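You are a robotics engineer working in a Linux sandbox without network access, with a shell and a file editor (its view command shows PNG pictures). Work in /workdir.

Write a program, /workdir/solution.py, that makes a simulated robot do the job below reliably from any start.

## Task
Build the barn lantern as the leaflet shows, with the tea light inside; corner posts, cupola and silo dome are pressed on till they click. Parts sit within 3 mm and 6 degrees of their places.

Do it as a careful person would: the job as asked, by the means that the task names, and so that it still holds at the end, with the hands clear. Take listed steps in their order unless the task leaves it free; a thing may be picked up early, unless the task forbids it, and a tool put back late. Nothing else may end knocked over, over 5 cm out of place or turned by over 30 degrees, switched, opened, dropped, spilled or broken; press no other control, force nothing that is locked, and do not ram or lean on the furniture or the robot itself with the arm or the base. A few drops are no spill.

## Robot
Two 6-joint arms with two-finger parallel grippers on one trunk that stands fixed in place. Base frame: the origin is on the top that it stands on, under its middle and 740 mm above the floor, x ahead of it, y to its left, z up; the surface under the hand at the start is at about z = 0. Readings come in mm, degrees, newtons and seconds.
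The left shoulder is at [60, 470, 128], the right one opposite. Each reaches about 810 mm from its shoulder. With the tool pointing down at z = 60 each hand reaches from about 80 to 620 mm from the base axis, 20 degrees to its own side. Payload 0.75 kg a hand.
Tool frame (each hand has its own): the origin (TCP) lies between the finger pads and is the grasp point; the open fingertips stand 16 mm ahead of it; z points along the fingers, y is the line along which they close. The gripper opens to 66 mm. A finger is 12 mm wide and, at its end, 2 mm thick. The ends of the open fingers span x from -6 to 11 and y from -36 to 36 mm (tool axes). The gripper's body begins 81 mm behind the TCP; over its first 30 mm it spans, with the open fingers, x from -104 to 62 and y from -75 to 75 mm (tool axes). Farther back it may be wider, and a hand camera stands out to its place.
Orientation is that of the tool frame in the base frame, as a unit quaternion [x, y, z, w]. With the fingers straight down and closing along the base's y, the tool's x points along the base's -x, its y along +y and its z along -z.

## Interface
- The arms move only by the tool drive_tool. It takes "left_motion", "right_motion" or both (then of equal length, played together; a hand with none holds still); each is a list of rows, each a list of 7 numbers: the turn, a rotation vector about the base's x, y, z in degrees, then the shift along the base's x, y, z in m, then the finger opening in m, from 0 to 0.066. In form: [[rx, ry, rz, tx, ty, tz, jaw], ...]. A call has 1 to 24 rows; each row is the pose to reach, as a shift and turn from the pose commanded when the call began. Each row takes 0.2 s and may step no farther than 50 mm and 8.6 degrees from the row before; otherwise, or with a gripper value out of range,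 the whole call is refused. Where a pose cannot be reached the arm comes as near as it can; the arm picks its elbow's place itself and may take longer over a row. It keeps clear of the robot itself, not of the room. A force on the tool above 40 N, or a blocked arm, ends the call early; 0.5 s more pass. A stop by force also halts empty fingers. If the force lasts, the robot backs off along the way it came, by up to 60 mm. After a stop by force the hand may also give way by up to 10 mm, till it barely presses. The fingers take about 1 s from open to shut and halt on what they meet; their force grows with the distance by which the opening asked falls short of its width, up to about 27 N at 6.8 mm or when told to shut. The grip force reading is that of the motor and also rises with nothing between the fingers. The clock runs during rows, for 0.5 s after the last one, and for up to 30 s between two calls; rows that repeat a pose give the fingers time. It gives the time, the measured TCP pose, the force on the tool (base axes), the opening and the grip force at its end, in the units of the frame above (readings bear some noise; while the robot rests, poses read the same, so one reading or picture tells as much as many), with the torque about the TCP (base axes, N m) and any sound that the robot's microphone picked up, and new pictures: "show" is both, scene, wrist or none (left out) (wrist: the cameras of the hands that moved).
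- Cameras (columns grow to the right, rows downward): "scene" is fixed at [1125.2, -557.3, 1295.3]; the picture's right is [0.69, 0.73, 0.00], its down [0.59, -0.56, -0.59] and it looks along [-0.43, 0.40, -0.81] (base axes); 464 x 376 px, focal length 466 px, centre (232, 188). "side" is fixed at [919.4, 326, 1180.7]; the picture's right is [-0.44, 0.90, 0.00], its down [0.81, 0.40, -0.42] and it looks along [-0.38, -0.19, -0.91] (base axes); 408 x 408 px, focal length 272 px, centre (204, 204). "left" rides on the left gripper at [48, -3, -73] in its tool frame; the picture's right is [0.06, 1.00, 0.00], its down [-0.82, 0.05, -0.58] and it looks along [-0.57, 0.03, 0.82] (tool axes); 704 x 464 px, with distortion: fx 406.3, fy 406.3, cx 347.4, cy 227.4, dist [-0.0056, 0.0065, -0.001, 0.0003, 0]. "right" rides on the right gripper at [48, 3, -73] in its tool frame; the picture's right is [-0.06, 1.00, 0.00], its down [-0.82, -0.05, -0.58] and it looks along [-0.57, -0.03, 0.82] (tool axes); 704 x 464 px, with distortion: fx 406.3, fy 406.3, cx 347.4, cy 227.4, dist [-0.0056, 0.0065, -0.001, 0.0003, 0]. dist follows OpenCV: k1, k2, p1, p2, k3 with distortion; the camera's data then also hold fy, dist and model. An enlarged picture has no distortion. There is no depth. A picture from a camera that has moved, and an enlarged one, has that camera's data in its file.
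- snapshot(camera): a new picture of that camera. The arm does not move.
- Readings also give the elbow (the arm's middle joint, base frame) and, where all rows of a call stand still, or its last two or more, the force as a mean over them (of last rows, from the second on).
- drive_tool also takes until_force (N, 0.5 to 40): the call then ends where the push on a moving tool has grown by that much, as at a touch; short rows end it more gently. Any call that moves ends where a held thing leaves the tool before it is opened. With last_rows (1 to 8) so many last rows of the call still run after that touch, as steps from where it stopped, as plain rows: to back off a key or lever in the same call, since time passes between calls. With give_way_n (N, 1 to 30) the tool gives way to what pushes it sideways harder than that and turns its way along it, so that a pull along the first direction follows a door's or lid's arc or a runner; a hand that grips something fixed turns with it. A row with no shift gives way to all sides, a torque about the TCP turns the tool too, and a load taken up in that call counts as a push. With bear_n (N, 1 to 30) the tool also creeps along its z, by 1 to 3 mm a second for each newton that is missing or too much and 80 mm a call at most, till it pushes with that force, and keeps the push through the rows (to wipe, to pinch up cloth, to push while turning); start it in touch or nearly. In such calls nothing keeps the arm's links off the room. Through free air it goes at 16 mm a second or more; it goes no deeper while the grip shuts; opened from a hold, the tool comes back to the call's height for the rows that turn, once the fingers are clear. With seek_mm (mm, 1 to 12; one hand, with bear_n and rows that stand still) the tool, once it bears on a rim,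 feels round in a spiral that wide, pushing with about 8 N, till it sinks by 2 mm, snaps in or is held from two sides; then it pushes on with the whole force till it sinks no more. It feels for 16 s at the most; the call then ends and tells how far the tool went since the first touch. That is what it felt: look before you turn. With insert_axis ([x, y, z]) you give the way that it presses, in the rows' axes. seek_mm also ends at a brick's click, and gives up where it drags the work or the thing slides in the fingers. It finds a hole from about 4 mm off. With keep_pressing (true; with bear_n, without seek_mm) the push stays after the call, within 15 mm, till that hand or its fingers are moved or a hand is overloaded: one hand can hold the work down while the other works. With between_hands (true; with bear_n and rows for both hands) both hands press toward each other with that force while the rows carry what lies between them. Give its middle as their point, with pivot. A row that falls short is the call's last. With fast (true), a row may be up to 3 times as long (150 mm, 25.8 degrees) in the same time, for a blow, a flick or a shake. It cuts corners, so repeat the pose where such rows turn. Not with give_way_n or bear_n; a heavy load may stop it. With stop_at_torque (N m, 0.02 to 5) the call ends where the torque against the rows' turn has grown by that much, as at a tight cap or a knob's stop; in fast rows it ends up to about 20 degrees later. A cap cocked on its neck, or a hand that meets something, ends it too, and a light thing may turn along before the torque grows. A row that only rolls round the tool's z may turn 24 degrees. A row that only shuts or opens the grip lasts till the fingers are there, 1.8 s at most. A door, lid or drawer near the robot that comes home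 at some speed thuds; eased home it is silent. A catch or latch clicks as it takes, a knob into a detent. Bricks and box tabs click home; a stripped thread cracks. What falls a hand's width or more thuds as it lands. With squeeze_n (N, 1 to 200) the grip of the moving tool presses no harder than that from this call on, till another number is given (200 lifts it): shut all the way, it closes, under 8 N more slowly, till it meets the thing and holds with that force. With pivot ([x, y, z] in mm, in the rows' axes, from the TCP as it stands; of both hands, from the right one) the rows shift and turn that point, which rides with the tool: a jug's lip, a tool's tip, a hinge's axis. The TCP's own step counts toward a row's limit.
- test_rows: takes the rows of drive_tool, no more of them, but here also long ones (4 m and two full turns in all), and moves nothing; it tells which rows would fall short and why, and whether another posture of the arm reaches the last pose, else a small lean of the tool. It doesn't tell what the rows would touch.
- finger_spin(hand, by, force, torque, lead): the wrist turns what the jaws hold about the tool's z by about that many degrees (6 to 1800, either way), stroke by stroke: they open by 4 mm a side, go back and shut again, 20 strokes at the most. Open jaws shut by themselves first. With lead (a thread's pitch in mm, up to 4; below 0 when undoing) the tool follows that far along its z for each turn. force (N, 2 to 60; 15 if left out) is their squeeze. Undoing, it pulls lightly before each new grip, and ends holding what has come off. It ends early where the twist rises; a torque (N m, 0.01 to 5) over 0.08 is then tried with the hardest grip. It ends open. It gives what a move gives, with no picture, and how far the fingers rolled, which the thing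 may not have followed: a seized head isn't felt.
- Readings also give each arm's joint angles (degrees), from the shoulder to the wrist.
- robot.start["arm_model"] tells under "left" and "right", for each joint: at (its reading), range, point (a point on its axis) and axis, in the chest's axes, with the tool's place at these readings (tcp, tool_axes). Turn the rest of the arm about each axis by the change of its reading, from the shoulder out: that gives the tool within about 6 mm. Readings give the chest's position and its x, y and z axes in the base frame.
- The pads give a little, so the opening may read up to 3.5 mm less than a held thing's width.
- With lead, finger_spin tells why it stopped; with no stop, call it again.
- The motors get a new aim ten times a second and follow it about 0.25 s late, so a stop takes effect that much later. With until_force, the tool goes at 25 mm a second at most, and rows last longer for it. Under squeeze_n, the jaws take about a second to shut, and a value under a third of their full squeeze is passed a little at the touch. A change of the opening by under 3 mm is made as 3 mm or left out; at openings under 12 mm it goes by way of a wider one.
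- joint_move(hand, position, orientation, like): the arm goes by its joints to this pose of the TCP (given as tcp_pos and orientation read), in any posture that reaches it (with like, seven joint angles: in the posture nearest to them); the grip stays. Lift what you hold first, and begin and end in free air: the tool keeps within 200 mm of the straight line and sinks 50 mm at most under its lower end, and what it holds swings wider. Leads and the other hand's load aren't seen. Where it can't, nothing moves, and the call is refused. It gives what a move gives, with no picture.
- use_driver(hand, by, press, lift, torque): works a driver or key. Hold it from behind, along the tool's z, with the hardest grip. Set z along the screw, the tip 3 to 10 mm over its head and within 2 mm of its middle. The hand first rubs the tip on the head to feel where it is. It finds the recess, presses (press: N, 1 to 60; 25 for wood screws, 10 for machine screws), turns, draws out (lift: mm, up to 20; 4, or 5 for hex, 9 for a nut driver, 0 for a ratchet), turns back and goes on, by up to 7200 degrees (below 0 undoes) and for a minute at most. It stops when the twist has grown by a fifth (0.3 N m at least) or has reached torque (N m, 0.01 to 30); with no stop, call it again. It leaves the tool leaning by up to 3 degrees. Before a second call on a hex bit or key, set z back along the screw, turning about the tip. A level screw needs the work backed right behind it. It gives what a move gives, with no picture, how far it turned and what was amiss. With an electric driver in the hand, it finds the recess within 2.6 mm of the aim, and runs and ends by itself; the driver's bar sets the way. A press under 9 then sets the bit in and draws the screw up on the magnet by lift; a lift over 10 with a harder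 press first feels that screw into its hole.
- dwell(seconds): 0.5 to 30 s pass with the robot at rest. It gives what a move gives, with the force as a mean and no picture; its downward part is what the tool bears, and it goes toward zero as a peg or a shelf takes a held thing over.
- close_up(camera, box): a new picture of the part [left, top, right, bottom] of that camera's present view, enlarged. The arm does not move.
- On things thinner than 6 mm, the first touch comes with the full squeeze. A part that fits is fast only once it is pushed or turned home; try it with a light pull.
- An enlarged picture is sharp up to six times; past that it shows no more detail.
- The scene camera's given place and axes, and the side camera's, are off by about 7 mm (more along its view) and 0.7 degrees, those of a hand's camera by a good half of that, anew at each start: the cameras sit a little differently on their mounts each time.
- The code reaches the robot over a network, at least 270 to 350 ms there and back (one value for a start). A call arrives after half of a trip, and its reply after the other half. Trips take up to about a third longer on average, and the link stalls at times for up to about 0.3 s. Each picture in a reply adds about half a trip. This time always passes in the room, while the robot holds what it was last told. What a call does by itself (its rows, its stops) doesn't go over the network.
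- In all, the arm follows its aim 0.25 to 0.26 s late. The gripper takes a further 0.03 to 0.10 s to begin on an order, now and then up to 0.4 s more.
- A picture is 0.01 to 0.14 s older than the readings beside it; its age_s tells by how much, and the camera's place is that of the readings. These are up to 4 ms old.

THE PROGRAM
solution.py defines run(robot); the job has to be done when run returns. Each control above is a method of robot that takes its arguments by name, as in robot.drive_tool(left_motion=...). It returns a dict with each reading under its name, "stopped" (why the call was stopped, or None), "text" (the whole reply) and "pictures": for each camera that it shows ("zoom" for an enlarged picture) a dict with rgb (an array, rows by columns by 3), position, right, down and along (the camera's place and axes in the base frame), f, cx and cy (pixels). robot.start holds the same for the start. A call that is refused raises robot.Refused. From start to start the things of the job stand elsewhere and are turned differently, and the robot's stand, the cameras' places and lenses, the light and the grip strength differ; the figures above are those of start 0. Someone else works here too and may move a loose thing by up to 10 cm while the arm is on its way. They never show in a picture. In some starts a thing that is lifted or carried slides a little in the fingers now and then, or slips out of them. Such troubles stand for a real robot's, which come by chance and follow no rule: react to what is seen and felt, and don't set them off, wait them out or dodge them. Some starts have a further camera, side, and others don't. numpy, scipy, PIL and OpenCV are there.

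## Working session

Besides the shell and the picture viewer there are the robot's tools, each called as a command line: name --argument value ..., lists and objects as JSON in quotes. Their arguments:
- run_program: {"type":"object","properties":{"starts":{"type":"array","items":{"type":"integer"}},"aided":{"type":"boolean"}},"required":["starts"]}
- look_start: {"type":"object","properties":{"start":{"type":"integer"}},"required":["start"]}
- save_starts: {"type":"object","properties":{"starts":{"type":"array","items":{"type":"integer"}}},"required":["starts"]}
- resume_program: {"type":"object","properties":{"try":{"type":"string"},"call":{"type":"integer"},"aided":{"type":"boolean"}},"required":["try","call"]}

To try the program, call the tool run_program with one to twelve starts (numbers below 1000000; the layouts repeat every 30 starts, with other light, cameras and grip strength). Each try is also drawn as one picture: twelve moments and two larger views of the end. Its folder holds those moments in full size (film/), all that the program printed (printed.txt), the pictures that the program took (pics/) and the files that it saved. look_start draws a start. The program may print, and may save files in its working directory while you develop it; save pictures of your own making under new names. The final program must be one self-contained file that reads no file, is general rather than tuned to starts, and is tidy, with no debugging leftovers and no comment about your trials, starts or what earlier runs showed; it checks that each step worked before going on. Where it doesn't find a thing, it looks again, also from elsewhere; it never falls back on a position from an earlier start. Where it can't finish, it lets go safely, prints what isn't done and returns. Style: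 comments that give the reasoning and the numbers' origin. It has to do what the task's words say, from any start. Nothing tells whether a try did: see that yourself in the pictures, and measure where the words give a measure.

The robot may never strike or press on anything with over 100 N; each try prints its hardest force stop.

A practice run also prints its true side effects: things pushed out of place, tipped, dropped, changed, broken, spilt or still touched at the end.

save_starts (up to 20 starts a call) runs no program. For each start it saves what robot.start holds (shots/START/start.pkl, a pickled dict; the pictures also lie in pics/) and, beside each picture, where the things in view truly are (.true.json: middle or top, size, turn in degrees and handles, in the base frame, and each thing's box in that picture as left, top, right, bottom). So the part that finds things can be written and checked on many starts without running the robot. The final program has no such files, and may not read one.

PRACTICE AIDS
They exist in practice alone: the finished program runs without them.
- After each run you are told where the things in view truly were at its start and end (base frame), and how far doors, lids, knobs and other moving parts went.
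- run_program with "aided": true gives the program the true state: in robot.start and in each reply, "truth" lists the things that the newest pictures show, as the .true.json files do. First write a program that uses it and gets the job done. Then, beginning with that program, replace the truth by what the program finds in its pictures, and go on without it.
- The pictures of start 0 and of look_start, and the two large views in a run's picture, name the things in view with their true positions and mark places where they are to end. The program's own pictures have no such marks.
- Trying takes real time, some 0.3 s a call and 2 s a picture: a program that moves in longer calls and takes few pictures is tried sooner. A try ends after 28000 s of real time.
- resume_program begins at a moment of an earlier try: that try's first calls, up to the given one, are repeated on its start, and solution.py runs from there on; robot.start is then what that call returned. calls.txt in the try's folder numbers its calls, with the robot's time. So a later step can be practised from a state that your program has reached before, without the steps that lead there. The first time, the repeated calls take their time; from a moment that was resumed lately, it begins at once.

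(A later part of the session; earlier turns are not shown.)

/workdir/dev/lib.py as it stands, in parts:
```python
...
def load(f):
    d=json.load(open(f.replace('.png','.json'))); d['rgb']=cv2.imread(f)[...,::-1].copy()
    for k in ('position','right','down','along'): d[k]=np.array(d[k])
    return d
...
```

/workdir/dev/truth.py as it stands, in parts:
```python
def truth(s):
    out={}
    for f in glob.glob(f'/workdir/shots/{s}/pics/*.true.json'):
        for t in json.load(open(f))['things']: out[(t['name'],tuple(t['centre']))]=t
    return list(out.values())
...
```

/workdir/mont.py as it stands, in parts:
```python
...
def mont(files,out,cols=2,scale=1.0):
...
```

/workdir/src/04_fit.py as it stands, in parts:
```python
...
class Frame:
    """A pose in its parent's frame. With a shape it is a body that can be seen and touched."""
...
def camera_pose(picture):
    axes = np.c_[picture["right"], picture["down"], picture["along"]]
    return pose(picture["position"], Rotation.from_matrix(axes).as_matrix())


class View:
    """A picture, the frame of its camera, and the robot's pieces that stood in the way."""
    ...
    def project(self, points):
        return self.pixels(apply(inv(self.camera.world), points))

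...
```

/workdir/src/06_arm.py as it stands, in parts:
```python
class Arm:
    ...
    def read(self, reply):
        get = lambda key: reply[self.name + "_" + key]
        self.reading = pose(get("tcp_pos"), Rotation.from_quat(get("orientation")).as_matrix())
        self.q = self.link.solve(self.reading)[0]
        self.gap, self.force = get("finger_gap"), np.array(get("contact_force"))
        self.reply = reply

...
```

```bash
cd /workdir && for f in lib.py truth.py m1.py rec.py x2.py e7.py e8.py cal2.py cal3.py; do echo "### $f"; cat dev/$f; done; cat mont.py
```

```text
### lib.py
import glob,sys,pickle,json,os,time
for _f in sorted(glob.glob('/workdir/src/*.py')): exec(compile(open(_f).read(),_f,'exec'),globals())
np.set_printoptions(precision=2,suppress=True,linewidth=200)
def load(f):
    d=json.load(open(f.replace('.png','.json'))); d['rgb']=cv2.imread(f)[...,::-1].copy()
    for k in ('position','right','down','along'): d[k]=np.array(d[k])
    return d
def loadlog(run):
    """log entries with their pictures"""
    L=pickle.load(open(run+'/log.pkl','rb'))
    files=sorted(glob.glob(run+'/pics/*.png')); js=[(f,json.load(open(f.replace('.png','.json')))) for f in files]; used=set()
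    for e in L:
        for c,p in e['pics'].items():
            for f,j in js:
                if f not in used and f.endswith(c+'.png') and np.allclose(j['position'],p['position']) and abs(j['cx']-p['cx'])<.01 and abs(j['cy']-p['cy'])<.01 and abs(j.get('age_s',0)-p.get('age_s',0))<1e-6:
                    p['file']=f; used.add(f); break
    return L
def tcp(e,h): return pose(e[h+'_tcp_pos'],Rotation.from_quat(e[h+'_orientation']).as_matrix())
def draw(view,seen,bodies=(),s=1.0,col=(0,255,255),spacing=4):
    im=cv2.resize(view.rgb[...,::-1],None,fx=s,fy=s,interpolation=cv2.INTER_CUBIC)
    for b in seen:
        P,uv,n=view.outline(b,bodies,spacing,2000)
        for u in (uv+.5)*s-.5: cv2.circle(im,tuple(int(round(a*16)) for a in u),10,col,-1,cv2.LINE_AA,4)
    return im
sys.path.insert(0,'/workdir'); from mont import mont
def plot(series,w=500,h=260,title=''):
    """series: list of (x,y,mode)"""
    im=np.full((h,w,3),255,'u1'); X=np.concatenate([np.asarray(s[0],float) for s in series]); Y=np.concatenate([np.asarray(s[1],float) for s in series])
    x0,x1,y0,y1=X.min(),X.max()+1e-9,Y.min(),Y.max()+1e-9; cols=[(200,0,0),(0,0,220),(0,150,0),(200,0,200),(0,160,200),(0,0,0)]
    for i,s in enumerate(series):
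        P=np.c_[45+(np.asarray(s[0])-x0)/(x1-x0)*(w-55),h-20-(np.asarray(s[1])-y0)/(y1-y0)*(h-35)].round().astype(int)
        if len(s)<3: cv2.polylines(im,[P],0,cols[i%6],1,cv2.LINE_AA)
        for p in P: cv2.circle(im,tuple(p.tolist()),2,cols[i%6],-1)
    for f in np.linspace(0,1,5):
        cv2.putText(im,'%.3g'%(y0+f*(y1-y0)),(0,int(h-17-f*(h-35))),0,.35,(0,0,0)); cv2.putText(im,'%.3g'%(x0+f*(x1-x0)),(int(35+f*(w-65)),h-4),0,.35,(0,0,0))
    cv2.putText(im,title,(w//2-40,11),0,.4,(0,0,0)); return im
### truth.py
def truth(s):
    out={}
    for f in glob.glob(f'/workdir/shots/{s}/pics/*.true.json'):
        for t in json.load(open(f))['things']: out[(t['name'],tuple(t['centre']))]=t
    return list(out.values())
def tray_parts(T):
    g=lambda n:sorted([t for t in T if t['name']==n],key=lambda t:t['centre'][1])
    sw=g('barn side wall'); po=g('barn corner post')
    return [sw[0],g('barn door wall')[0],po[0],po[1]],[sw[1],g('barn rear wall')[0],po[2],po[3],g('picket fence')[0]]
### m1.py
exec(open('/workdir/dev/lib.py').read())
CAL=pickle.load(open('/workdir/data/cal0.pkl','rb'))
def views_of(run,s=0):
    L=loadlog(run); K={h:Linkage(L[0]['arm_model'][h],np.array(L[0]['chest position'])) for h in ('left','right')}
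    def truetool(e,h):
        k=K[h]; p=CAL[s,h]; q,_=k.solve(tcp(e,h)); return pose(k.shoulder)@twist(p['root'])@pose(-k.shoulder)@k.tool(q+p['off'])
    V={}; last=None
    for e in L:
        if 'left_tcp_pos' in e: last=e
        for c,p in e['pics'].items():
            h=e['cam'] if c=='zoom' else c
            if h not in K or 'file' not in p: continue
            pic=load(p['file']); tool=Frame(truetool(last,h)); cam=Frame(inv(tcp(last,h))@camera_pose(pic)@twist(CAL[s,h]['cam']),tool)
            v=View(pic,cam); v.hand=h; v.e=last; v.tools={g:truetool(last,g) for g in K}; v.tag=e.get('tag'); V[int(os.path.basename(p['file'])[:3])]=v
    return L,V
def ortho(v,T,xr,yr,s,step=10,gain=1):
    xs=np.arange(xr[0],xr[1],1/s); ys=np.arange(yr[1],yr[0],-1/s); X,Y=np.meshgrid(xs,ys)
    uv=v.project(apply(T,np.stack([X,Y,0*X],-1))).astype('f')
    im=cv2.remap(v.rgb[...,::-1].copy(),uv,None,cv2.INTER_CUBIC); im=np.clip(255*(im/255.)**(1/gain),0,255).astype('u1'); o=im.copy()
    for x in np.arange(np.ceil(xr[0]/step)*step,xr[1],step):
        u=int(round((x-xr[0])*s)); cv2.line(o,(u,0),(u,o.shape[0]),(255,255,0),1)
        for a in (im,o): cv2.putText(a,'%g'%x,(u+1,10),0,.35,(0,255,255),1)
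    for y in np.arange(np.ceil(yr[0]/step)*step,yr[1],step):
        w=int(round((yr[1]-y)*s)); cv2.line(o,(0,w),(o.shape[1],w),(255,255,0),1)
        for a in (im,o): cv2.putText(a,'%g'%y,(0,w-1),0,.35,(0,255,255),1)
    return cv2.addWeighted(im,.7,o,.3,0)
def ray(v,uv):
    T=v.camera.world; return T[:3,3],unit(T[:3,:3]@np.r_[(np.array(uv)-v.centre)/v.f,1])
def tri(*obs):
    A=0;b=0
    for v,uv in obs:
        o,d=ray(v,uv); M=np.eye(3)-np.outer(d,d); A=A+M; b=b+M@o
    return np.linalg.solve(A,b)
### rec.py
import pickle,time
np.set_printoptions(precision=2,suppress=True,linewidth=200)
class Rec:
    """robot wrapper that logs every reply"""
    def __init__(s,r): s.r=r; s.start=r.start; s.Refused=r.Refused; s.log=[]; s.tag=None; s.cam={}; s.add('start',r.start,{})
    def add(s,what,r,k):
        d={a:b for a,b in r.items() if a!='pictures'}; d['pics']={c:{a:b for a,b in p.items() if a!='rgb'} for c,p in (r.get('pictures') or {}).items()}
        s.cam.update(r.get('pictures') or {})
        d.update(what=what,n=len(s.log),args=k,tag=s.tag,cam=k.get('camera'),wall=time.time()); s.log.append(d)
        if r.get('stopped'): print('STOP',len(s.log)-1,r['stopped'])
        return r
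    def __getattr__(s,n): return lambda **k: s.add(n,getattr(s.r,n)(**k),k)
    def save(s): pickle.dump(s.log,open('log.pkl','wb'))
### x2.py
def toolT(p,az,tilt,roll=0): return pose(p)@turn('z',az)@turn('y',180-tilt)@turn('z',roll)
PAD=shift(-3,0,-11)
MOUNT=shift(48,0,-73)@turn('y',-35)
def viewT(target,dist,az,elev,roll=0,up=12): return pose(target)@turn('z',az)@turn('y',90+elev)@turn('z',roll)@shift(0,0,-dist)@turn('y',-up)@inv(MOUNT)
def go(a,T):
    q,room=a.solve(T); assert room>-5,(room,q); n=int(max(abs(q-a.q)/[3,3,4,6,6,6]))+1
    a.follow(list(np.linspace(a.q,q,n+1)[1:]))
def fine(a,T,step=8,**k): a.straight(T,step); a.settle(T,**k)
def truth(name,r=None): return sorted([t for t in (r or R.start)['truth'] if t['name']==name],key=lambda t:t['centre'][1])
def zoomat(a,P,half):
    C=a.tool@MOUNT@turn('z',90); v=apply(inv(C),P); u=347+406*v[0]/v[2]; w=227+406*v[1]/v[2]; hh=min(half*406/v[2],232); hw=hh*704/464
    u=np.clip(u,hw,704-hw); w=np.clip(w,hh,464-hh); return R.close_up(camera=a.name,box=[int(b) for b in (u-hw,w-hh,u+hw,w+hh)])
def run(robot):
    global R,A,B
    R=Rec(robot); A,B=Arm(R,'right'),Arm(R,'left')
    A.offsets,A.root=np.array([1.58,-.05,.38,-4.25,-.86,-2.11]),np.array([2,1.6,0]); B.offsets,B.root=np.array([.82,-.09,.05,-1.65,.61,.5]),np.array([.1,-.6,-.2])
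    try:
        for a,sg in ((A,-1),(B,1)): a.straight(shift(0,0,90)@a.tool,30); go(a,toolT([330,sg*520,300],0,0)); a.find_aim()
        main()
    finally: R.save()
### e7.py
def main():
    A.fingers(0)
    for p,az,tilt in (([400,-520,2],0,0),([420,-150,2],40,40),([380,-540,2],-85,35)):
        T=toolT(p,az,tilt)@shift(-3,0,-18)
        go(A,shift(0,0,190)@T); fine(A,shift(0,0,4)@T,15); q=A.solve(shift(0,0,-2)@T)[0]; print('posture',q); F0=A.force
        way=np.sign(q-A.q).astype(int)
        for F in ([0,0,0],[0,0,5],[0,0,10],[0,0,15],[0,0,20],[4,0,20],[-4,0,20],[0,4,20],[0,-4,20],[0,0,20],[0,0,10],[0,0,0]):
            R.tag=('press',F); aim=q-A.lag(q,way*(F[2]==0),np.array(F,float),(3,0,16))
            A.play(list(np.linspace(A.link.solve(A.aim)[0],aim,3)[1:])+[aim]*3); R.log[-1]['aim']=aim
            print(F,'force',A.force,'tip',apply(A.tool,(3,0,16))-p,'lag',A.q-aim,'tau',A.link.torques(A.q,A.force,(3,0,16)))
        R.tag=None; A.straight(shift(0,0,190)@T,15)
    # base: pinch between the silo recess and the rim
    t=truth('barn yard base')[0]; Bs=flat(*t['centre'][:2],0,t['yaw']); p=apply(Bs,(62,56,11))
    T=toolT(p,t['yaw']+180,10)@PAD; A.fingers(40)
    go(A,shift(0,0,160)@T); fine(A,shift(0,0,15)@T,15); fine(A,T,3); A.fingers(0); print('gap',A.gap,A.reply['right_grasp_force'],A.force)
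    def show():
        print(truth('barn yard base',R.snapshot(camera='scene')),A.force,A.gap,untwist(A.tool@inv(T))[3:],A.tool[:3,3]-T[:3,3])
    show(); A.straight(shift(-30,0,0)@T,5); show(); A.straight(shift(-60,0,0)@T,5); show()
    c=np.array(t['centre'])-[60,0,0]; T2=pose(c)@turn('z',-35)@pose(-c)@shift(-60,0,0)@T
    A.straight(T2,5); show(); A.straight(shift(0,0,30)@T2,5); show(); R.close_up(camera='scene',box=[150,150,270,247]); A.straight(T2,5); A.fingers(40); A.straight(shift(0,0,150)@A.tool,15); show()
### e8.py
def safe(a,q): return all(p[0]>350 or p[2]>340 or abs(p[1])>340 for p in [T[:3,3] for T in a.link.links(q)[1:]])
def present(a,b,G,c,half,dirs):
    """G: part in tool; c: point of the part; dirs: elevations of the camera in the part's frame"""
    rng=np.random.default_rng(0); sg=1 if a is B else -1
    for el in dirs:
        best=None
        for i in range(6000):
            T=toolT([470,sg*70,350],sg*rng.uniform(-90,20),rng.uniform(20,100),rng.uniform(-120,120)); q,room=a.solve(T)
            if room<3 or abs(q[3])>95 or not safe(a,q): continue
            P=T@G; p=apply(P,c); az=rng.uniform(0,6.3); d=P[:3,:3]@[np.cos(az)*np.cos(np.radians(el)),np.sin(az)*np.cos(np.radians(el)),np.sin(np.radians(el))]
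            if abs(d@T[:3,1])>.6 or abs(d@T[:3,1])<.25 or d[1]*sg>-.5: continue
            V=viewT(p,230,np.degrees(np.arctan2(-d[1],-d[0])),np.degrees(np.arcsin(d[2])),0,10); r,room=b.solve(V)
            if room<3 or abs(r[3])>95 or not safe(b,r) or V[2,3]<200: continue
            cost=abs(q-a.q).max()+abs(r-b.q).max()
            if best is None or cost<best[0]: best=(cost,T,V,p)
        if best is None: print('no view',el); continue
        _,T,V,p=best
        if abs(b.tool[1,3])<300: b.follow([b.q+[-sg*18,0,0,0,0,0]])
        go(a,T); qv=b.solve(V)[0]; go(b,b.place(qv+[-sg*18,0,0,0,0,0])); go(b,V); R.tag=('show',name,el,G); zoomat(b,apply(a.tool@G,c),half); R.tag=None
    b.follow([b.q+[-sg*30,0,0,0,0,0]])
def show(nm,a,P,T,gap,c,half,dirs):
    global name; name=nm
    b=B if a is A else A; T=T@PAD; a.jaw=gap; q=a.solve(shift(0,0,45)@T)[0]; hi=a.place(q+[0,-25,10,0,10,0])
    go(a,hi); go(a,shift(0,0,45)@T); fine(a,shift(0,0,25)@T); fine(a,T,5); a.fingers(0); print(nm,'gap',a.gap,a.reply[a.name+'_grasp_force'],untwist(inv(T)@a.tool))
    G=inv(T)@P; a.straight(shift(0,0,45)@T,4); go(a,hi); R.tag=('own',nm,0,G); R.snapshot(camera=a.name); R.tag=None
    present(a,b,G,c,half,dirs)
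    go(a,hi); go(a,shift(0,0,45)@T); fine(a,shift(0,0,20)@T); a.straight(T,3); print('back',untwist(inv(T)@a.tool),a.force); a.fingers(gap); a.straight(shift(0,0,45)@T); go(a,hi)
def main():
    def F(n,i=0,z=8): t=truth(n)[i]; return flat(*t['centre'][:2],z,t['yaw'])
    P=F('barn corner post',0); show('post',A,P,toolT(apply(P,(0,0,62)),12,25),34,(0,0,10),18,(0,-40))
    P=F('barn side wall',0); show('side',A,P,toolT(apply(P,(0,0,55)),102,0),24,(0,0,15),45,(-15,))
    P=F('barn roof'); show('roof',A,P,toolT(apply(P,(1,0,54)),15,0),44,(0,0,30),75,(0,-50))
    P=flat(561,-378,8,0); show('tea',A,P,toolT(apply(P,(0,0,11)),12,-15),58,(0,0,12),28,(-10,))
    go(A,toolT([330,-420,350],0,0))
    P=F('silo dome'); show('dome',B,P,toolT(apply(P,(0,0,8)),-24,30),64,(0,0,10),22,(0,-45))
    P=flat(481,319,8,0); show('silo',B,P,toolT(apply(P,(0,0,84)),-5,0),62,(0,0,10),25,(-5,))
    P=F('picket fence'); show('fence',B,P,toolT(apply(P,(0,0,30)),-95,0),24,(0,0,15),28,(-15,))
    P=F('fish weather vane',z=0); show('vane',B,P,toolT(apply(P,(0,0,22)),-108,0),24,(0,0,10),20,(-45,))
    P=flat(368.5,337.8,10.8,-111.6)@turn('y',78); show('cupola',B,P,toolT(apply(P,(0,0,7)),-111.6,-12),46,(0,0,12),20,(-20,-55))
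### cal2.py
exec(open('/workdir/dev/lib.py').read())
from scipy.optimize import least_squares
D=pickle.load(open('tmp/cal1.pkl','rb')); L=pickle.load(open('runs/006_start0/log.pkl','rb'))
K={h:Linkage(L[0]['arm_model'][h],np.array(L[0]['chest position'])) for h in ('left','right')}
def loads(k,q):
    s,e,w,t=k.links(q); g=np.array([0,0,-1.])
    cg=w[:3,3]+70*t[:3,2]-5*t[:3,0]
    m=[(.5*(s[:3,3]+e[:3,3]),.8),(.5*(e[:3,3]+w[:3,3]),.8),(cg,.7)]
    f=lambda ax,o,ms:sum(ax@np.cross(p-o,g)*mm for p,mm in ms)/100
    return np.array([0,f(s[:3,1],s[:3,3],m),f(s[:3,1],e[:3,3],m[1:]),f(e[:3,0],w[:3,3],m[2:]),f(w[:3,1],w[:3,3],m[2:]),0])
def model(k,d,p):
    q,_=k.solve(d['T'])
    q=q+p['off']+p['sag']*loads(k,q)+p['gain']*(q-[40,20,70,0,70,0])/100+p['sin']*np.sin(np.radians(q))+p['cos']*np.cos(np.radians(q))
    sh=twist(p['root']); 
    shoulder = pose(k.shoulder)@sh @ turn("z", q[0])@turn('x',p['tw'][0]) @ turn("y", q[1] + k.crook - 90)
    elbow = shoulder @ shift(k.upper+p['len'][0], p['len'][2], 0)@turn('x',p['tw'][1]) @turn('z',p['tw'][2])@ turn("y", q[2] - k.crook)@turn('z',p['tw'][3]) @ turn("x", q[3])
    wrist = elbow @ shift(k.fore+p['len'][1], 0, p['len'][3]) @turn('z',p['tw'][4])@ turn("y", q[4])
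    T=wrist @turn('z',p['tw'][5])@ turn("x", q[5]) @ shift(k.hand, 0, 0) @ turn("y", 90)
    return T@inv(d['T'])@d['C0']@twist(p['cam'])
SIG=dict(off=np.full(6,3.),cam=[4,4,4,.5,.5,.5],root=[1,1,.5,.01,.01,.3],sag=np.full(6,.5),gain=np.full(6,1.),len=np.full(4,2.),tw=np.full(6,.5),sin=np.full(6,.5),cos=np.full(6,.5))
for s in (0,11):
  for h in ('right','left'):
    ds=[d for d in D if d['s']==s and d['h']==h and d['tag']=='cal' and d['rep'][1]>.75]
    for use in (['off','cam','root'],['off','cam','root','sag'],['off','cam','root','sag','gain'],['off','cam','root','sag','len','tw'],['off','cam','root','sag','sin','cos']):
        def un(x):
            p={k:np.zeros(len(v)) for k,v in SIG.items()}; i=0
            for k in use: n=len(SIG[k]); p[k]=x[i:i+n]*np.array(SIG[k]); i+=n
            return p
        def err(x):
            p=un(x); o=[]
            for d in ds:
                A=shift(0,0,280); o.append(untwist(inv(model(K[h],d,p)@A)@d['C']@A))
            return np.array(o)
        x=np.zeros(sum(len(SIG[k]) for k in use)); W=np.array([.3,.3,.5,.15,.15,.1])
        for it in range(3):
            e0=err(x); J=np.stack([(err(x+.01*v)-e0)/.01/W for v in np.eye(len(x))],-1); w=np.ones(len(ds))
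            for j in range(5):
                Jw=(J*w[:,None,None]).reshape(-1,len(x)); dx=-np.linalg.solve(Jw.T@Jw+np.eye(len(x)),Jw.T@(e0/W*w[:,None]).ravel()+x)
                w=1/np.sqrt(1+(((e0/W+J@dx)**2).mean(1)/2)**2)
            x=x+dx
        class r: pass
        r.x=x
        p=un(r.x); print(s,h,len(ds),use[3:],'rms',np.median(np.abs(err(r.x)),0)*1.5,np.abs(err(r.x)).max(0))
        if len(use)>=4 and s==0 or len(use)==4: print('      ',{k:p[k] for k in (use if len(use)==4 else use[4:])})
### cal3.py
# start-0 calibration (from tmp/cal1.pkl) -> data/cal0.pkl
src=open('/workdir/dev/cal2.py').read()
src=src.replace("for s in (0,11):","OUT={}\nfor s in (0,11):").replace("for use in (['off','cam','root'],","for use in [['off','cam','root']] or (['off','cam','root'],").replace("p=un(r.x);","p=un(r.x); OUT[s,h]=p;")
exec(src)
pickle.dump(OUT,open('/workdir/data/cal0.pkl','wb'))
for k,p in OUT.items(): print(k,p['off'],p['root'],p['cam'])
import sys, cv2, numpy as np
def mont(files,out,cols=2,scale=1.0):
    ims=[cv2.imread(f) if isinstance(f,str) else f for f in files]
    ims=[cv2.resize(i,None,fx=scale,fy=scale,interpolation=cv2.INTER_CUBIC if scale>1 else cv2.INTER_AREA) for i in ims]
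    h=max(i.shape[0] for i in ims); w=max(i.shape[1] for i in ims)
    rows=(len(ims)+cols-1)//cols
    M=np.zeros((rows*h,cols*w,3),np.uint8)
    for k,i in enumerate(ims):
        M[(k//cols)*h:(k//cols)*h+i.shape[0],(k%cols)*w:(k%cols)*w+i.shape[1]]=i
    cv2.imwrite(out,M)
if __name__=="__main__":
    mont(sys.argv[4:],sys.argv[1],int(sys.argv[2]),float(sys.argv[3]))
```

```bash
cd /workdir && ls shots/0 shots/0/pics runs runs/* | head -120; cat shots/0/pics/*scene.true.json | head -80
```

```text
runs:
002_start0
003_start0
004_start0
005_start0
006_start0
006_start11
007_start0
008_start0
009_start0
010_start0
011_start0
012_start0

runs/002_start0:
calls.txt
film.png
pics
printed.txt
solution.py

runs/003_start0:
calls.txt
film.png
printed.txt
solution.py

runs/004_start0:
calls.txt
film.png
log.pkl
printed.txt
solution.py

runs/005_start0:
calls.txt
film.png
log.pkl
printed.txt
solution.py

runs/006_start0:
calls.txt
film.png
log.pkl
printed.txt
solution.py

runs/006_start11:
calls.txt
film.png
log.pkl
printed.txt
solution.py

runs/007_start0:
calls.txt
film.png
log.pkl
printed.txt
solution.py

runs/008_start0:
calls.txt
film.png
printed.txt
solution.py

runs/009_start0:
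calls.txt
film.png
log.pkl
printed.txt
solution.py

runs/010_start0:
calls.txt
film
film.png
log.pkl
pics
printed.txt
solution.py

runs/011_start0:
calls.txt
film
film.png
log.pkl
pics
printed.txt
solution.py

runs/012_start0:
calls.txt
film
film.png
log.pkl
pics
printed.txt
solution.py

shots/0:
pics
start.pkl

shots/0/pics:
000_left.json
000_left.png
000_left.true.json
000_right.json
000_right.png
000_right.true.json
000_scene.json
000_scene.png
000_scene.true.json
000_side.json
000_side.png
000_side.true.json
{"time_s": 0.0, "things": [{"name": "barn yard base", "centre": [508.0, -4.0, 7.0], "size": [196.0, 136.0, 14.0], "yaw": -146.0, "tilt": 0, "foot_top_z": [0.0, 15.0], "box": [187, 188, 254, 234]}, {"name": "led tea light", "centre": [560.0, -379.0, 27.0], "size": [38.0, 38.0, 37.0], "yaw": 129.0, "tilt": 0, "foot_top_z": [8.0, 45.0], "box": [131, 288, 145, 302]}, {"name": "barn side wall", "centre": [524.0, -236.0, 40.0], "size": [83.0, 4.0, 64.0], "yaw": 102.0, "tilt": 0, "foot_top_z": [8.0, 72.0], "box": [158, 237, 178, 268]}, {"name": "barn side wall", "centre": [556.0, 210.0, 40.0], "size": [83.0, 4.0, 64.0], "yaw": 85.0, "tilt": 0, "foot_top_z": [8.0, 72.0], "box": [268, 165, 288, 189]}, {"name": "barn door wall", "centre": [510.0, -368.0, 60.0], "size": [98.0, 4.0, 104.0], "yaw": 102.0, "tilt": 0, "foot_top_z": [8.0, 112.0], "box": [115, 259, 140, 292]}, {"name": "barn rear wall", "centre": [527.0, 339.0, 60.0], "size": [98.0, 4.0, 104.0], "yaw": 85.0, "tilt": 0, "foot_top_z": [8.0, 112.0], "box": [287, 136, 308, 162]}, {"name": "barn roof", "centre": [408.0, -307.0, 43.0], "size": [113.0, 118.0, 69.0], "yaw": 15.0, "tilt": 0, "foot_top_z": [8.0, 77.0], "box": [101, 223, 154, 266]}, {"name": "fish weather vane", "centre": [267.0, 270.0, 15.0], "size": [45.0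, 10.0, 30.0], "yaw": 72.0, "tilt": 0, "foot_top_z": [0.0, 30.0], "box": [225, 122, 237, 131]}, {"name": "barn silo", "centre": [482.0, 319.0, 58.0], "size": [42.0, 42.0, 99.0], "yaw": -81.0, "tilt": 0, "foot_top_z": [8.0, 107.0], "box": [277, 132, 291, 158]}, {"name": "picket fence", "centre": [481.0, 211.0, 28.0], "size": [56.0, 4.0, 39.0], "yaw": 85.0, "tilt": 0, "foot_top_z": [8.0, 47.0], "box": [255, 159, 268, 174]}, {"name": "barn corner post", "centre": [625.0, -379.0, 45.0], "size": [14.0, 14.0, 73.0], "yaw": 102.0, "tilt": 0, "foot_top_z": [9.0, 81.0], "box": [146, 299, 156, 314]}, {"name": "barn corner post", "centre": [639.0, 364.0, 45.0], "size": [14.0, 14.0, 73.0], "yaw": 85.0, "tilt": 0, "foot_top_z": [9.0, 81.0], "box": [322, 157, 331, 172]}, {"name": "barn corner post", "centre": [614.0, -325.0, 45.0], "size": [14.0, 14.0, 73.0], "yaw": 102.0, "tilt": 0, "foot_top_z": [9.0, 81.0], "box": [159, 283, 168, 298]}, {"name": "barn corner post", "centre": [635.0, 309.0, 45.0], "size": [14.0, 14.0, 73.0], "yaw": 85.0, "tilt": 0, "foot_top_z": [9.0, 81.0], "box": [311, 164, 319, 180]}, {"name": "barn cupola", "centre": [363.0, 321.0, 14.0], "size": [28.0, 28.0, 37.0], "yaw": 133.0, "tilt": 78, "foot_top_z": [-7.0, 36.0], "box": [255, 130, 265, 138]}, {"name": "silo dome", "centre": [652.0, 208.0, 20.0], "size": [45.0, 43.0, 23.0], "yaw": -89.0, "tilt": 0, "foot_top_z": [8.0, 31.0], "box": [291, 192, 305, 205]}]}
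```

View /workdir/start0/pics/000_scene.png

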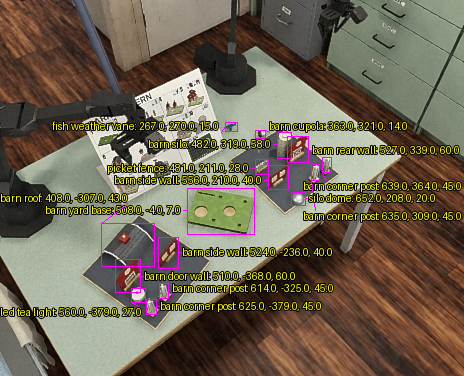

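```bash
cd /workdir && cat > tmp/a.py <<'E'
exec(open('/workdir/dev/lib.py').read())
ims=[]
for s in range(12):
    d=pickle.load(open(f'shots/{s}/start.pkl','rb')); ims.append(d['pictures']['scene']['rgb'][...,::-1].copy())
mont(ims,'tmp/o.png',4,1.0)
d=pickle.load(open(f'shots/0/start.pkl','rb')); print(d.keys()); print({k:(v if k!='rgb' else v.shape) for k,v in d['pictures']['left'].items()}); print(d['text'])
E
python3 tmp/a.py; ls data/m1/pics | wc -l; ls data/m2/pics | wc -l
```

```text
dict_keys(['stopped', 'text', 'clock', 'left_tcp_pos', 'left_orientation', 'left_contact_force', 'left_moment', 'left_finger_gap', 'left_grasp_force', 'left_joint angles', 'left_elbow', 'right_tcp_pos', 'right_orientation', 'right_contact_force', 'right_moment', 'right_finger_gap', 'right_grasp_force', 'right_joint angles', 'right_elbow', 'chest position', 'chest axes', 'pictures', 'arm_model'])
{'position': array([279.9, 715.9, 309.5]), 'right': array([-0.06,  1.  , -0.02]), 'down': array([0.83, 0.06, 0.56]), 'along': array([ 0.56,  0.02, -0.83]), 'f': 406.3, 'cx': 347.4, 'cy': 227.4, 'fy': 406.3, 'dist': array([-0.01,  0.01, -0.  ,  0.  ,  0.  ]), 'model': 'radial', 'age_s': 0.03, 'rgb': (464, 704, 3)}
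clock: 0.0
left_tcp_pos: [326.7, 717.1, 235.4]
left_orientation: [-0.002, 1.0, -0.009, -0.011]
left_contact_force: [-0.5, -0.1, 0.1]
left_moment: [0.04, -0.03, -0.05]
left_finger_gap: 66.0
left_grasp_force: 0.0
left_joint angles: [-42.8, 1.9, 0.0, 86.4, -0.1, 93.4, -42.6]
left_elbow: [111.0, 517.0, 426.1]
right_tcp_pos: [317.7, -151.7, 240.7]
right_orientation: [-0.003, 1.0, -0.008, -0.008]
right_contact_force: [0.6, 0.2, 0.4]
right_moment: [-0.02, -0.04, 0.01]
right_finger_gap: 66.0
right_grasp_force: 0.1
right_joint angles: [50.9, 10.9, 0.0, 73.5, 0.2, 96.9, 50.5]
right_elbow: [133.1, -380.1, 411.2]
chest position: [-0.2, 0.1, 128.1]
chest axes: [[1.0, 0.0, 0.0], [0.0, 1.0, 0.0], [0.0, 0.0, 1.0]]
148
52
```

View /workdir/tmp/o.png

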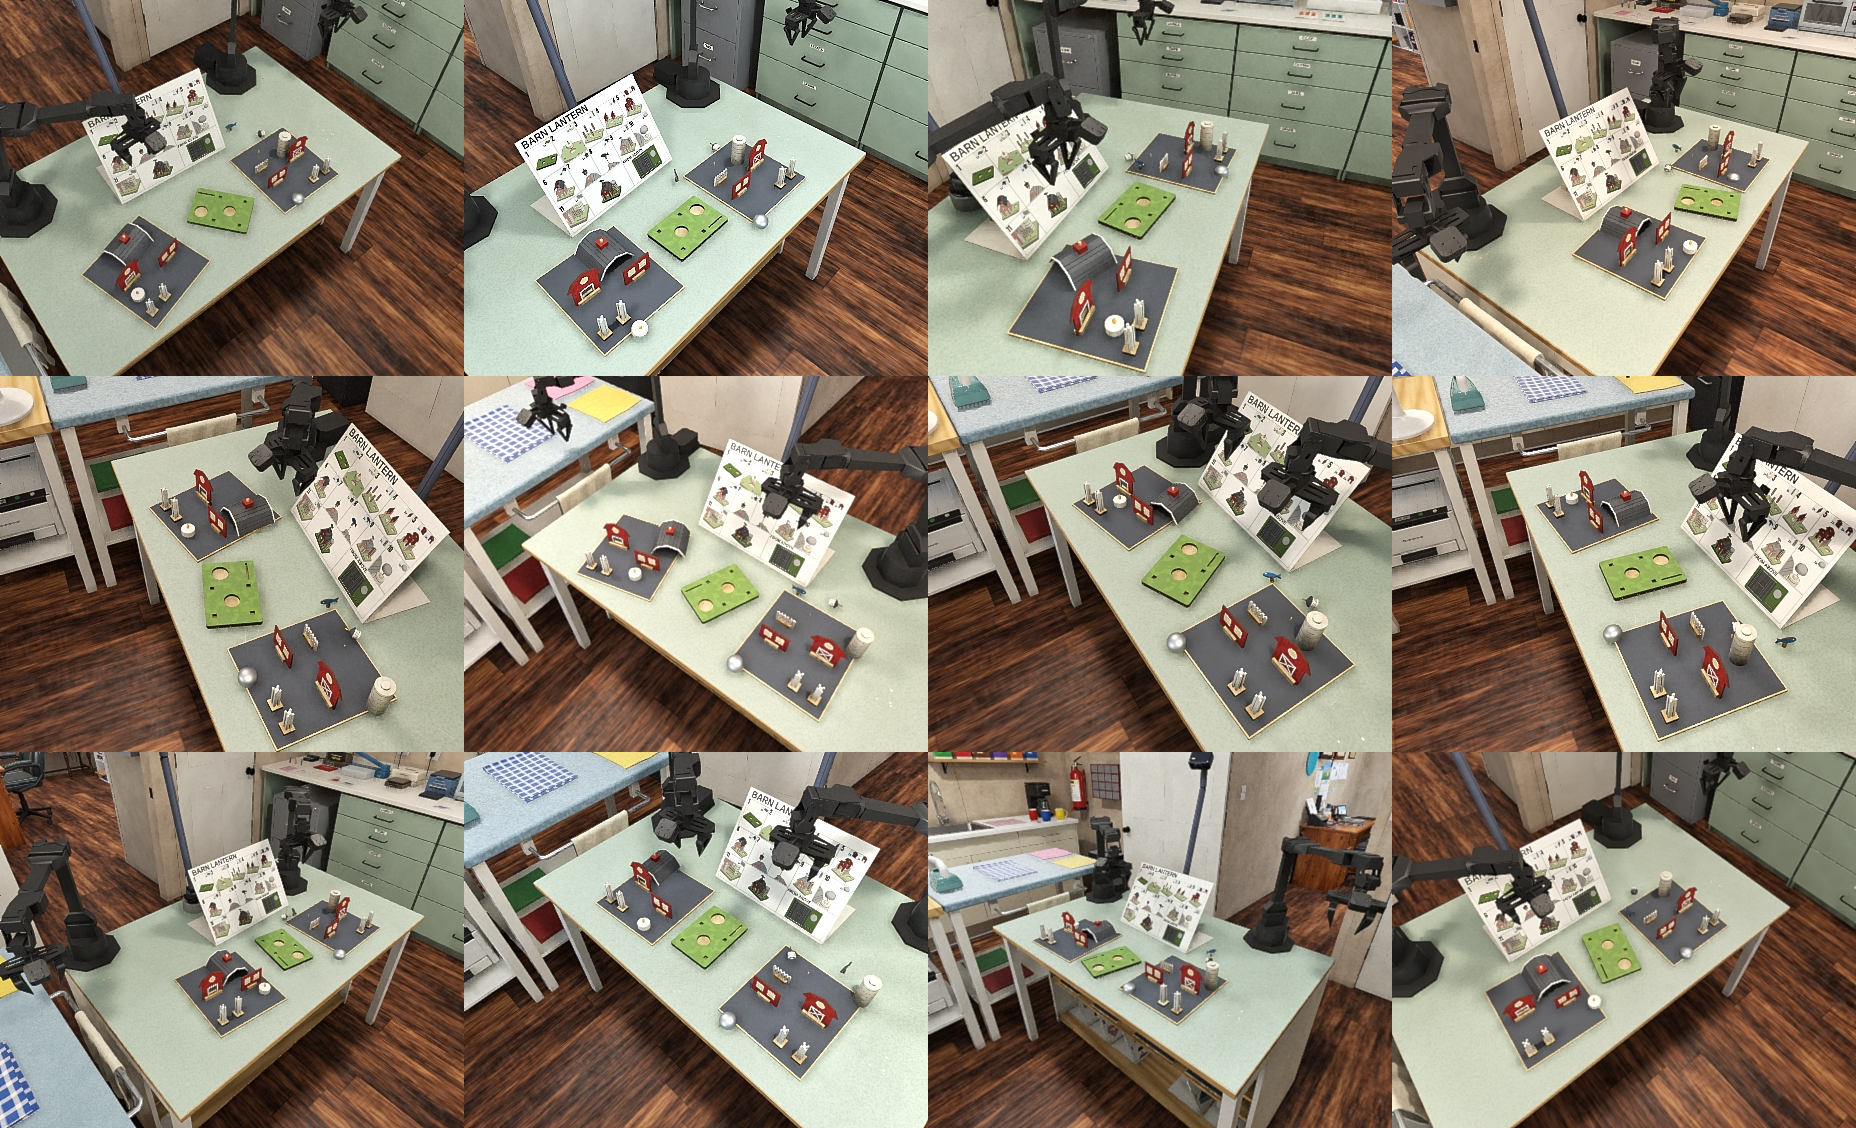

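```bash
cd /workdir && cat > tmp/a.py <<'E'
exec(open('/workdir/dev/lib.py').read()); exec(open('/workdir/dev/truth.py').read())
names=set()
for s in range(20):
    T=truth(s); names|={t['name'] for t in T}
    print(s,[ (t['name'],t['centre'],t['size'],t['yaw'],t['tilt'],t['foot_top_z']) for t in T if 'leaf' in t['name'] or 'tray' in t['name']])
print(names)
E
python3 tmp/a.py; tail -30 runs/012_start0/printed.txt | cut -c1-300; python3 - <<'E'
import json,glob
for f in sorted(glob.glob('/workdir/runs/002_start0/pics/*.json'))[:12]:
    import cv2
    print(f[-16:],cv2.imread(f.replace('.json','.png')).shape if 'true' not in f else '',{k:v for k,v in json.load(open(f)).items() if k in('f','cx','cy')})
E
head -12 runs/002_start0/calls.txt | cut -c1-200
```

```text
0 []
1 []
2 []
3 []
4 []
5 []
6 []
7 []
8 []
9 []
10 [('barn lantern leaflet', [216.0, 34.0, 133.0], [420.0, 193.0, 265.0], 77.0, 0, [0.0, 265.0])]
11 []
12 [('barn lantern leaflet', [170.0, 29.0, 133.0], [420.0, 193.0, 265.0], 95.0, 0, [0.0, 265.0])]
13 []
14 []
15 []
16 []
17 []
18 []
19 []
{'barn rear wall', 'led tea light', 'barn silo', 'barn door wall', 'barn cupola', 'picket fence', 'fish weather vane', 'barn side wall', 'barn lantern leaflet', 'silo dome', 'barn yard base', 'barn corner post', 'barn roof'}
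post gap 13.2 27.0 [-0.28  0.36 -0.31 -0.06  0.36  0.17]
back [-6.23 -0.52 -4.88 -0.18 -0.83  0.07] [ 0.8 -1.1  9.4]
side gap 3.0 26.9 [-0.41 -0.43 -0.07  0.06 -0.03 -0.15]
back [ 0.22 -1.15 -3.33  0.46  0.09  0.02] [0.5 1.1 5.8]
roof gap 23.1 26.5 [-0.21  0.85  0.26  0.04 -0.17 -0.13]
back [-0.43 -0.09 -3.44  0.07 -0.28  0.02] [0.  0.  8.1]
tea gap 35.3 26.8 [-0.58 -0.3   0.47  0.09 -0.37 -0.07]
back [ 0.38 -0.1   0.65  0.04  0.08 -0.05] [0.  0.1 2.5]
dome gap 42.9 26.9 [-3.33 -1.26 -3.56  0.21 -0.08 -0.13]
back [-3.19  1.41 -2.77 -0.16 -0.95  0.22] [ 5.  -2.9 11.3]
silo gap 40.6 27.0 [-0.2  -0.18  1.05 -0.17 -0.11  0.04]
back [ 0.48 -0.45  0.44 -0.16  0.01  0.05] [-1.2  0.4  2.9]
fence gap 3.0 26.5 [ 0.75 -0.28  0.17 -0.01  0.24 -0.04]
back [ -0.35   0.12 -11.34  -0.37  -0.4   -0.  ] [ 0.7 -0.3 16. ]
vane gap 3.0 27.3 [ 0.15 -0.13  0.18  0.09 -0.3   0.3 ]
back [ 0.72 -0.99 -0.01  0.24  0.1  -0.02] [-1.6  0.2  2.1]
cupola gap 24.4 27.2 [ 1.6   3.13 -1.61 -0.54  0.1   0.07]
back [ 0.28  0.08 -4.77  0.09  0.21 -0.  ] [-2.9  1.  18.6]
1 0.2 s close_up
2 0.7 s close_up
3 1.3 s close_up
4 1.8 s close_up
5 2.3 s close_up
6 2.8 s close_up
7 3.3 s close_up
8 3.9 s close_up
9 4.4 s close_up
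10 4.9 s close_up
11 5.4 s close_up
```

```bash
cd /workdir && ls runs/002_start0/pics | head -5; ls tmp | head -80; cat > tmp/a.py <<'E'
exec(open('/workdir/dev/lib.py').read()); exec(open('/workdir/dev/truth.py').read())
L=pickle.load(open('runs/006_start0/log.pkl','rb'))
for e in L:
    if e['what']=='close_up': print(e['args'],{k:v for k,v in e['pics']['zoom'].items() if k in('f','cx','cy')},e['text'][:200],[k for k in e if 'tcp' in k]); 
ims=[]
for s in (1,4,6,8,10,12):
    d=pickle.load(open(f'shots/{s}/start.pkl','rb')); p=d['pictures']['scene']; v=View(p,Frame(camera_pose(p)))
    u,w=v.project([[200,0,130]])[0].astype(int); im=cv2.copyMakeBorder(p['rgb'][...,::-1],130,130,130,130,0)[w+10:w+250,u+10:u+250]; ims.append(im)
mont(ims,'tmp/o.png',3,2.2)
E
python3 tmp/a.py | head -8
```

```text
001_zoom.png
006_zoom.png
007_zoom.png
008_zoom.png
a.png
a.py
b.png
cal1.pkl
o.png
t.py
```

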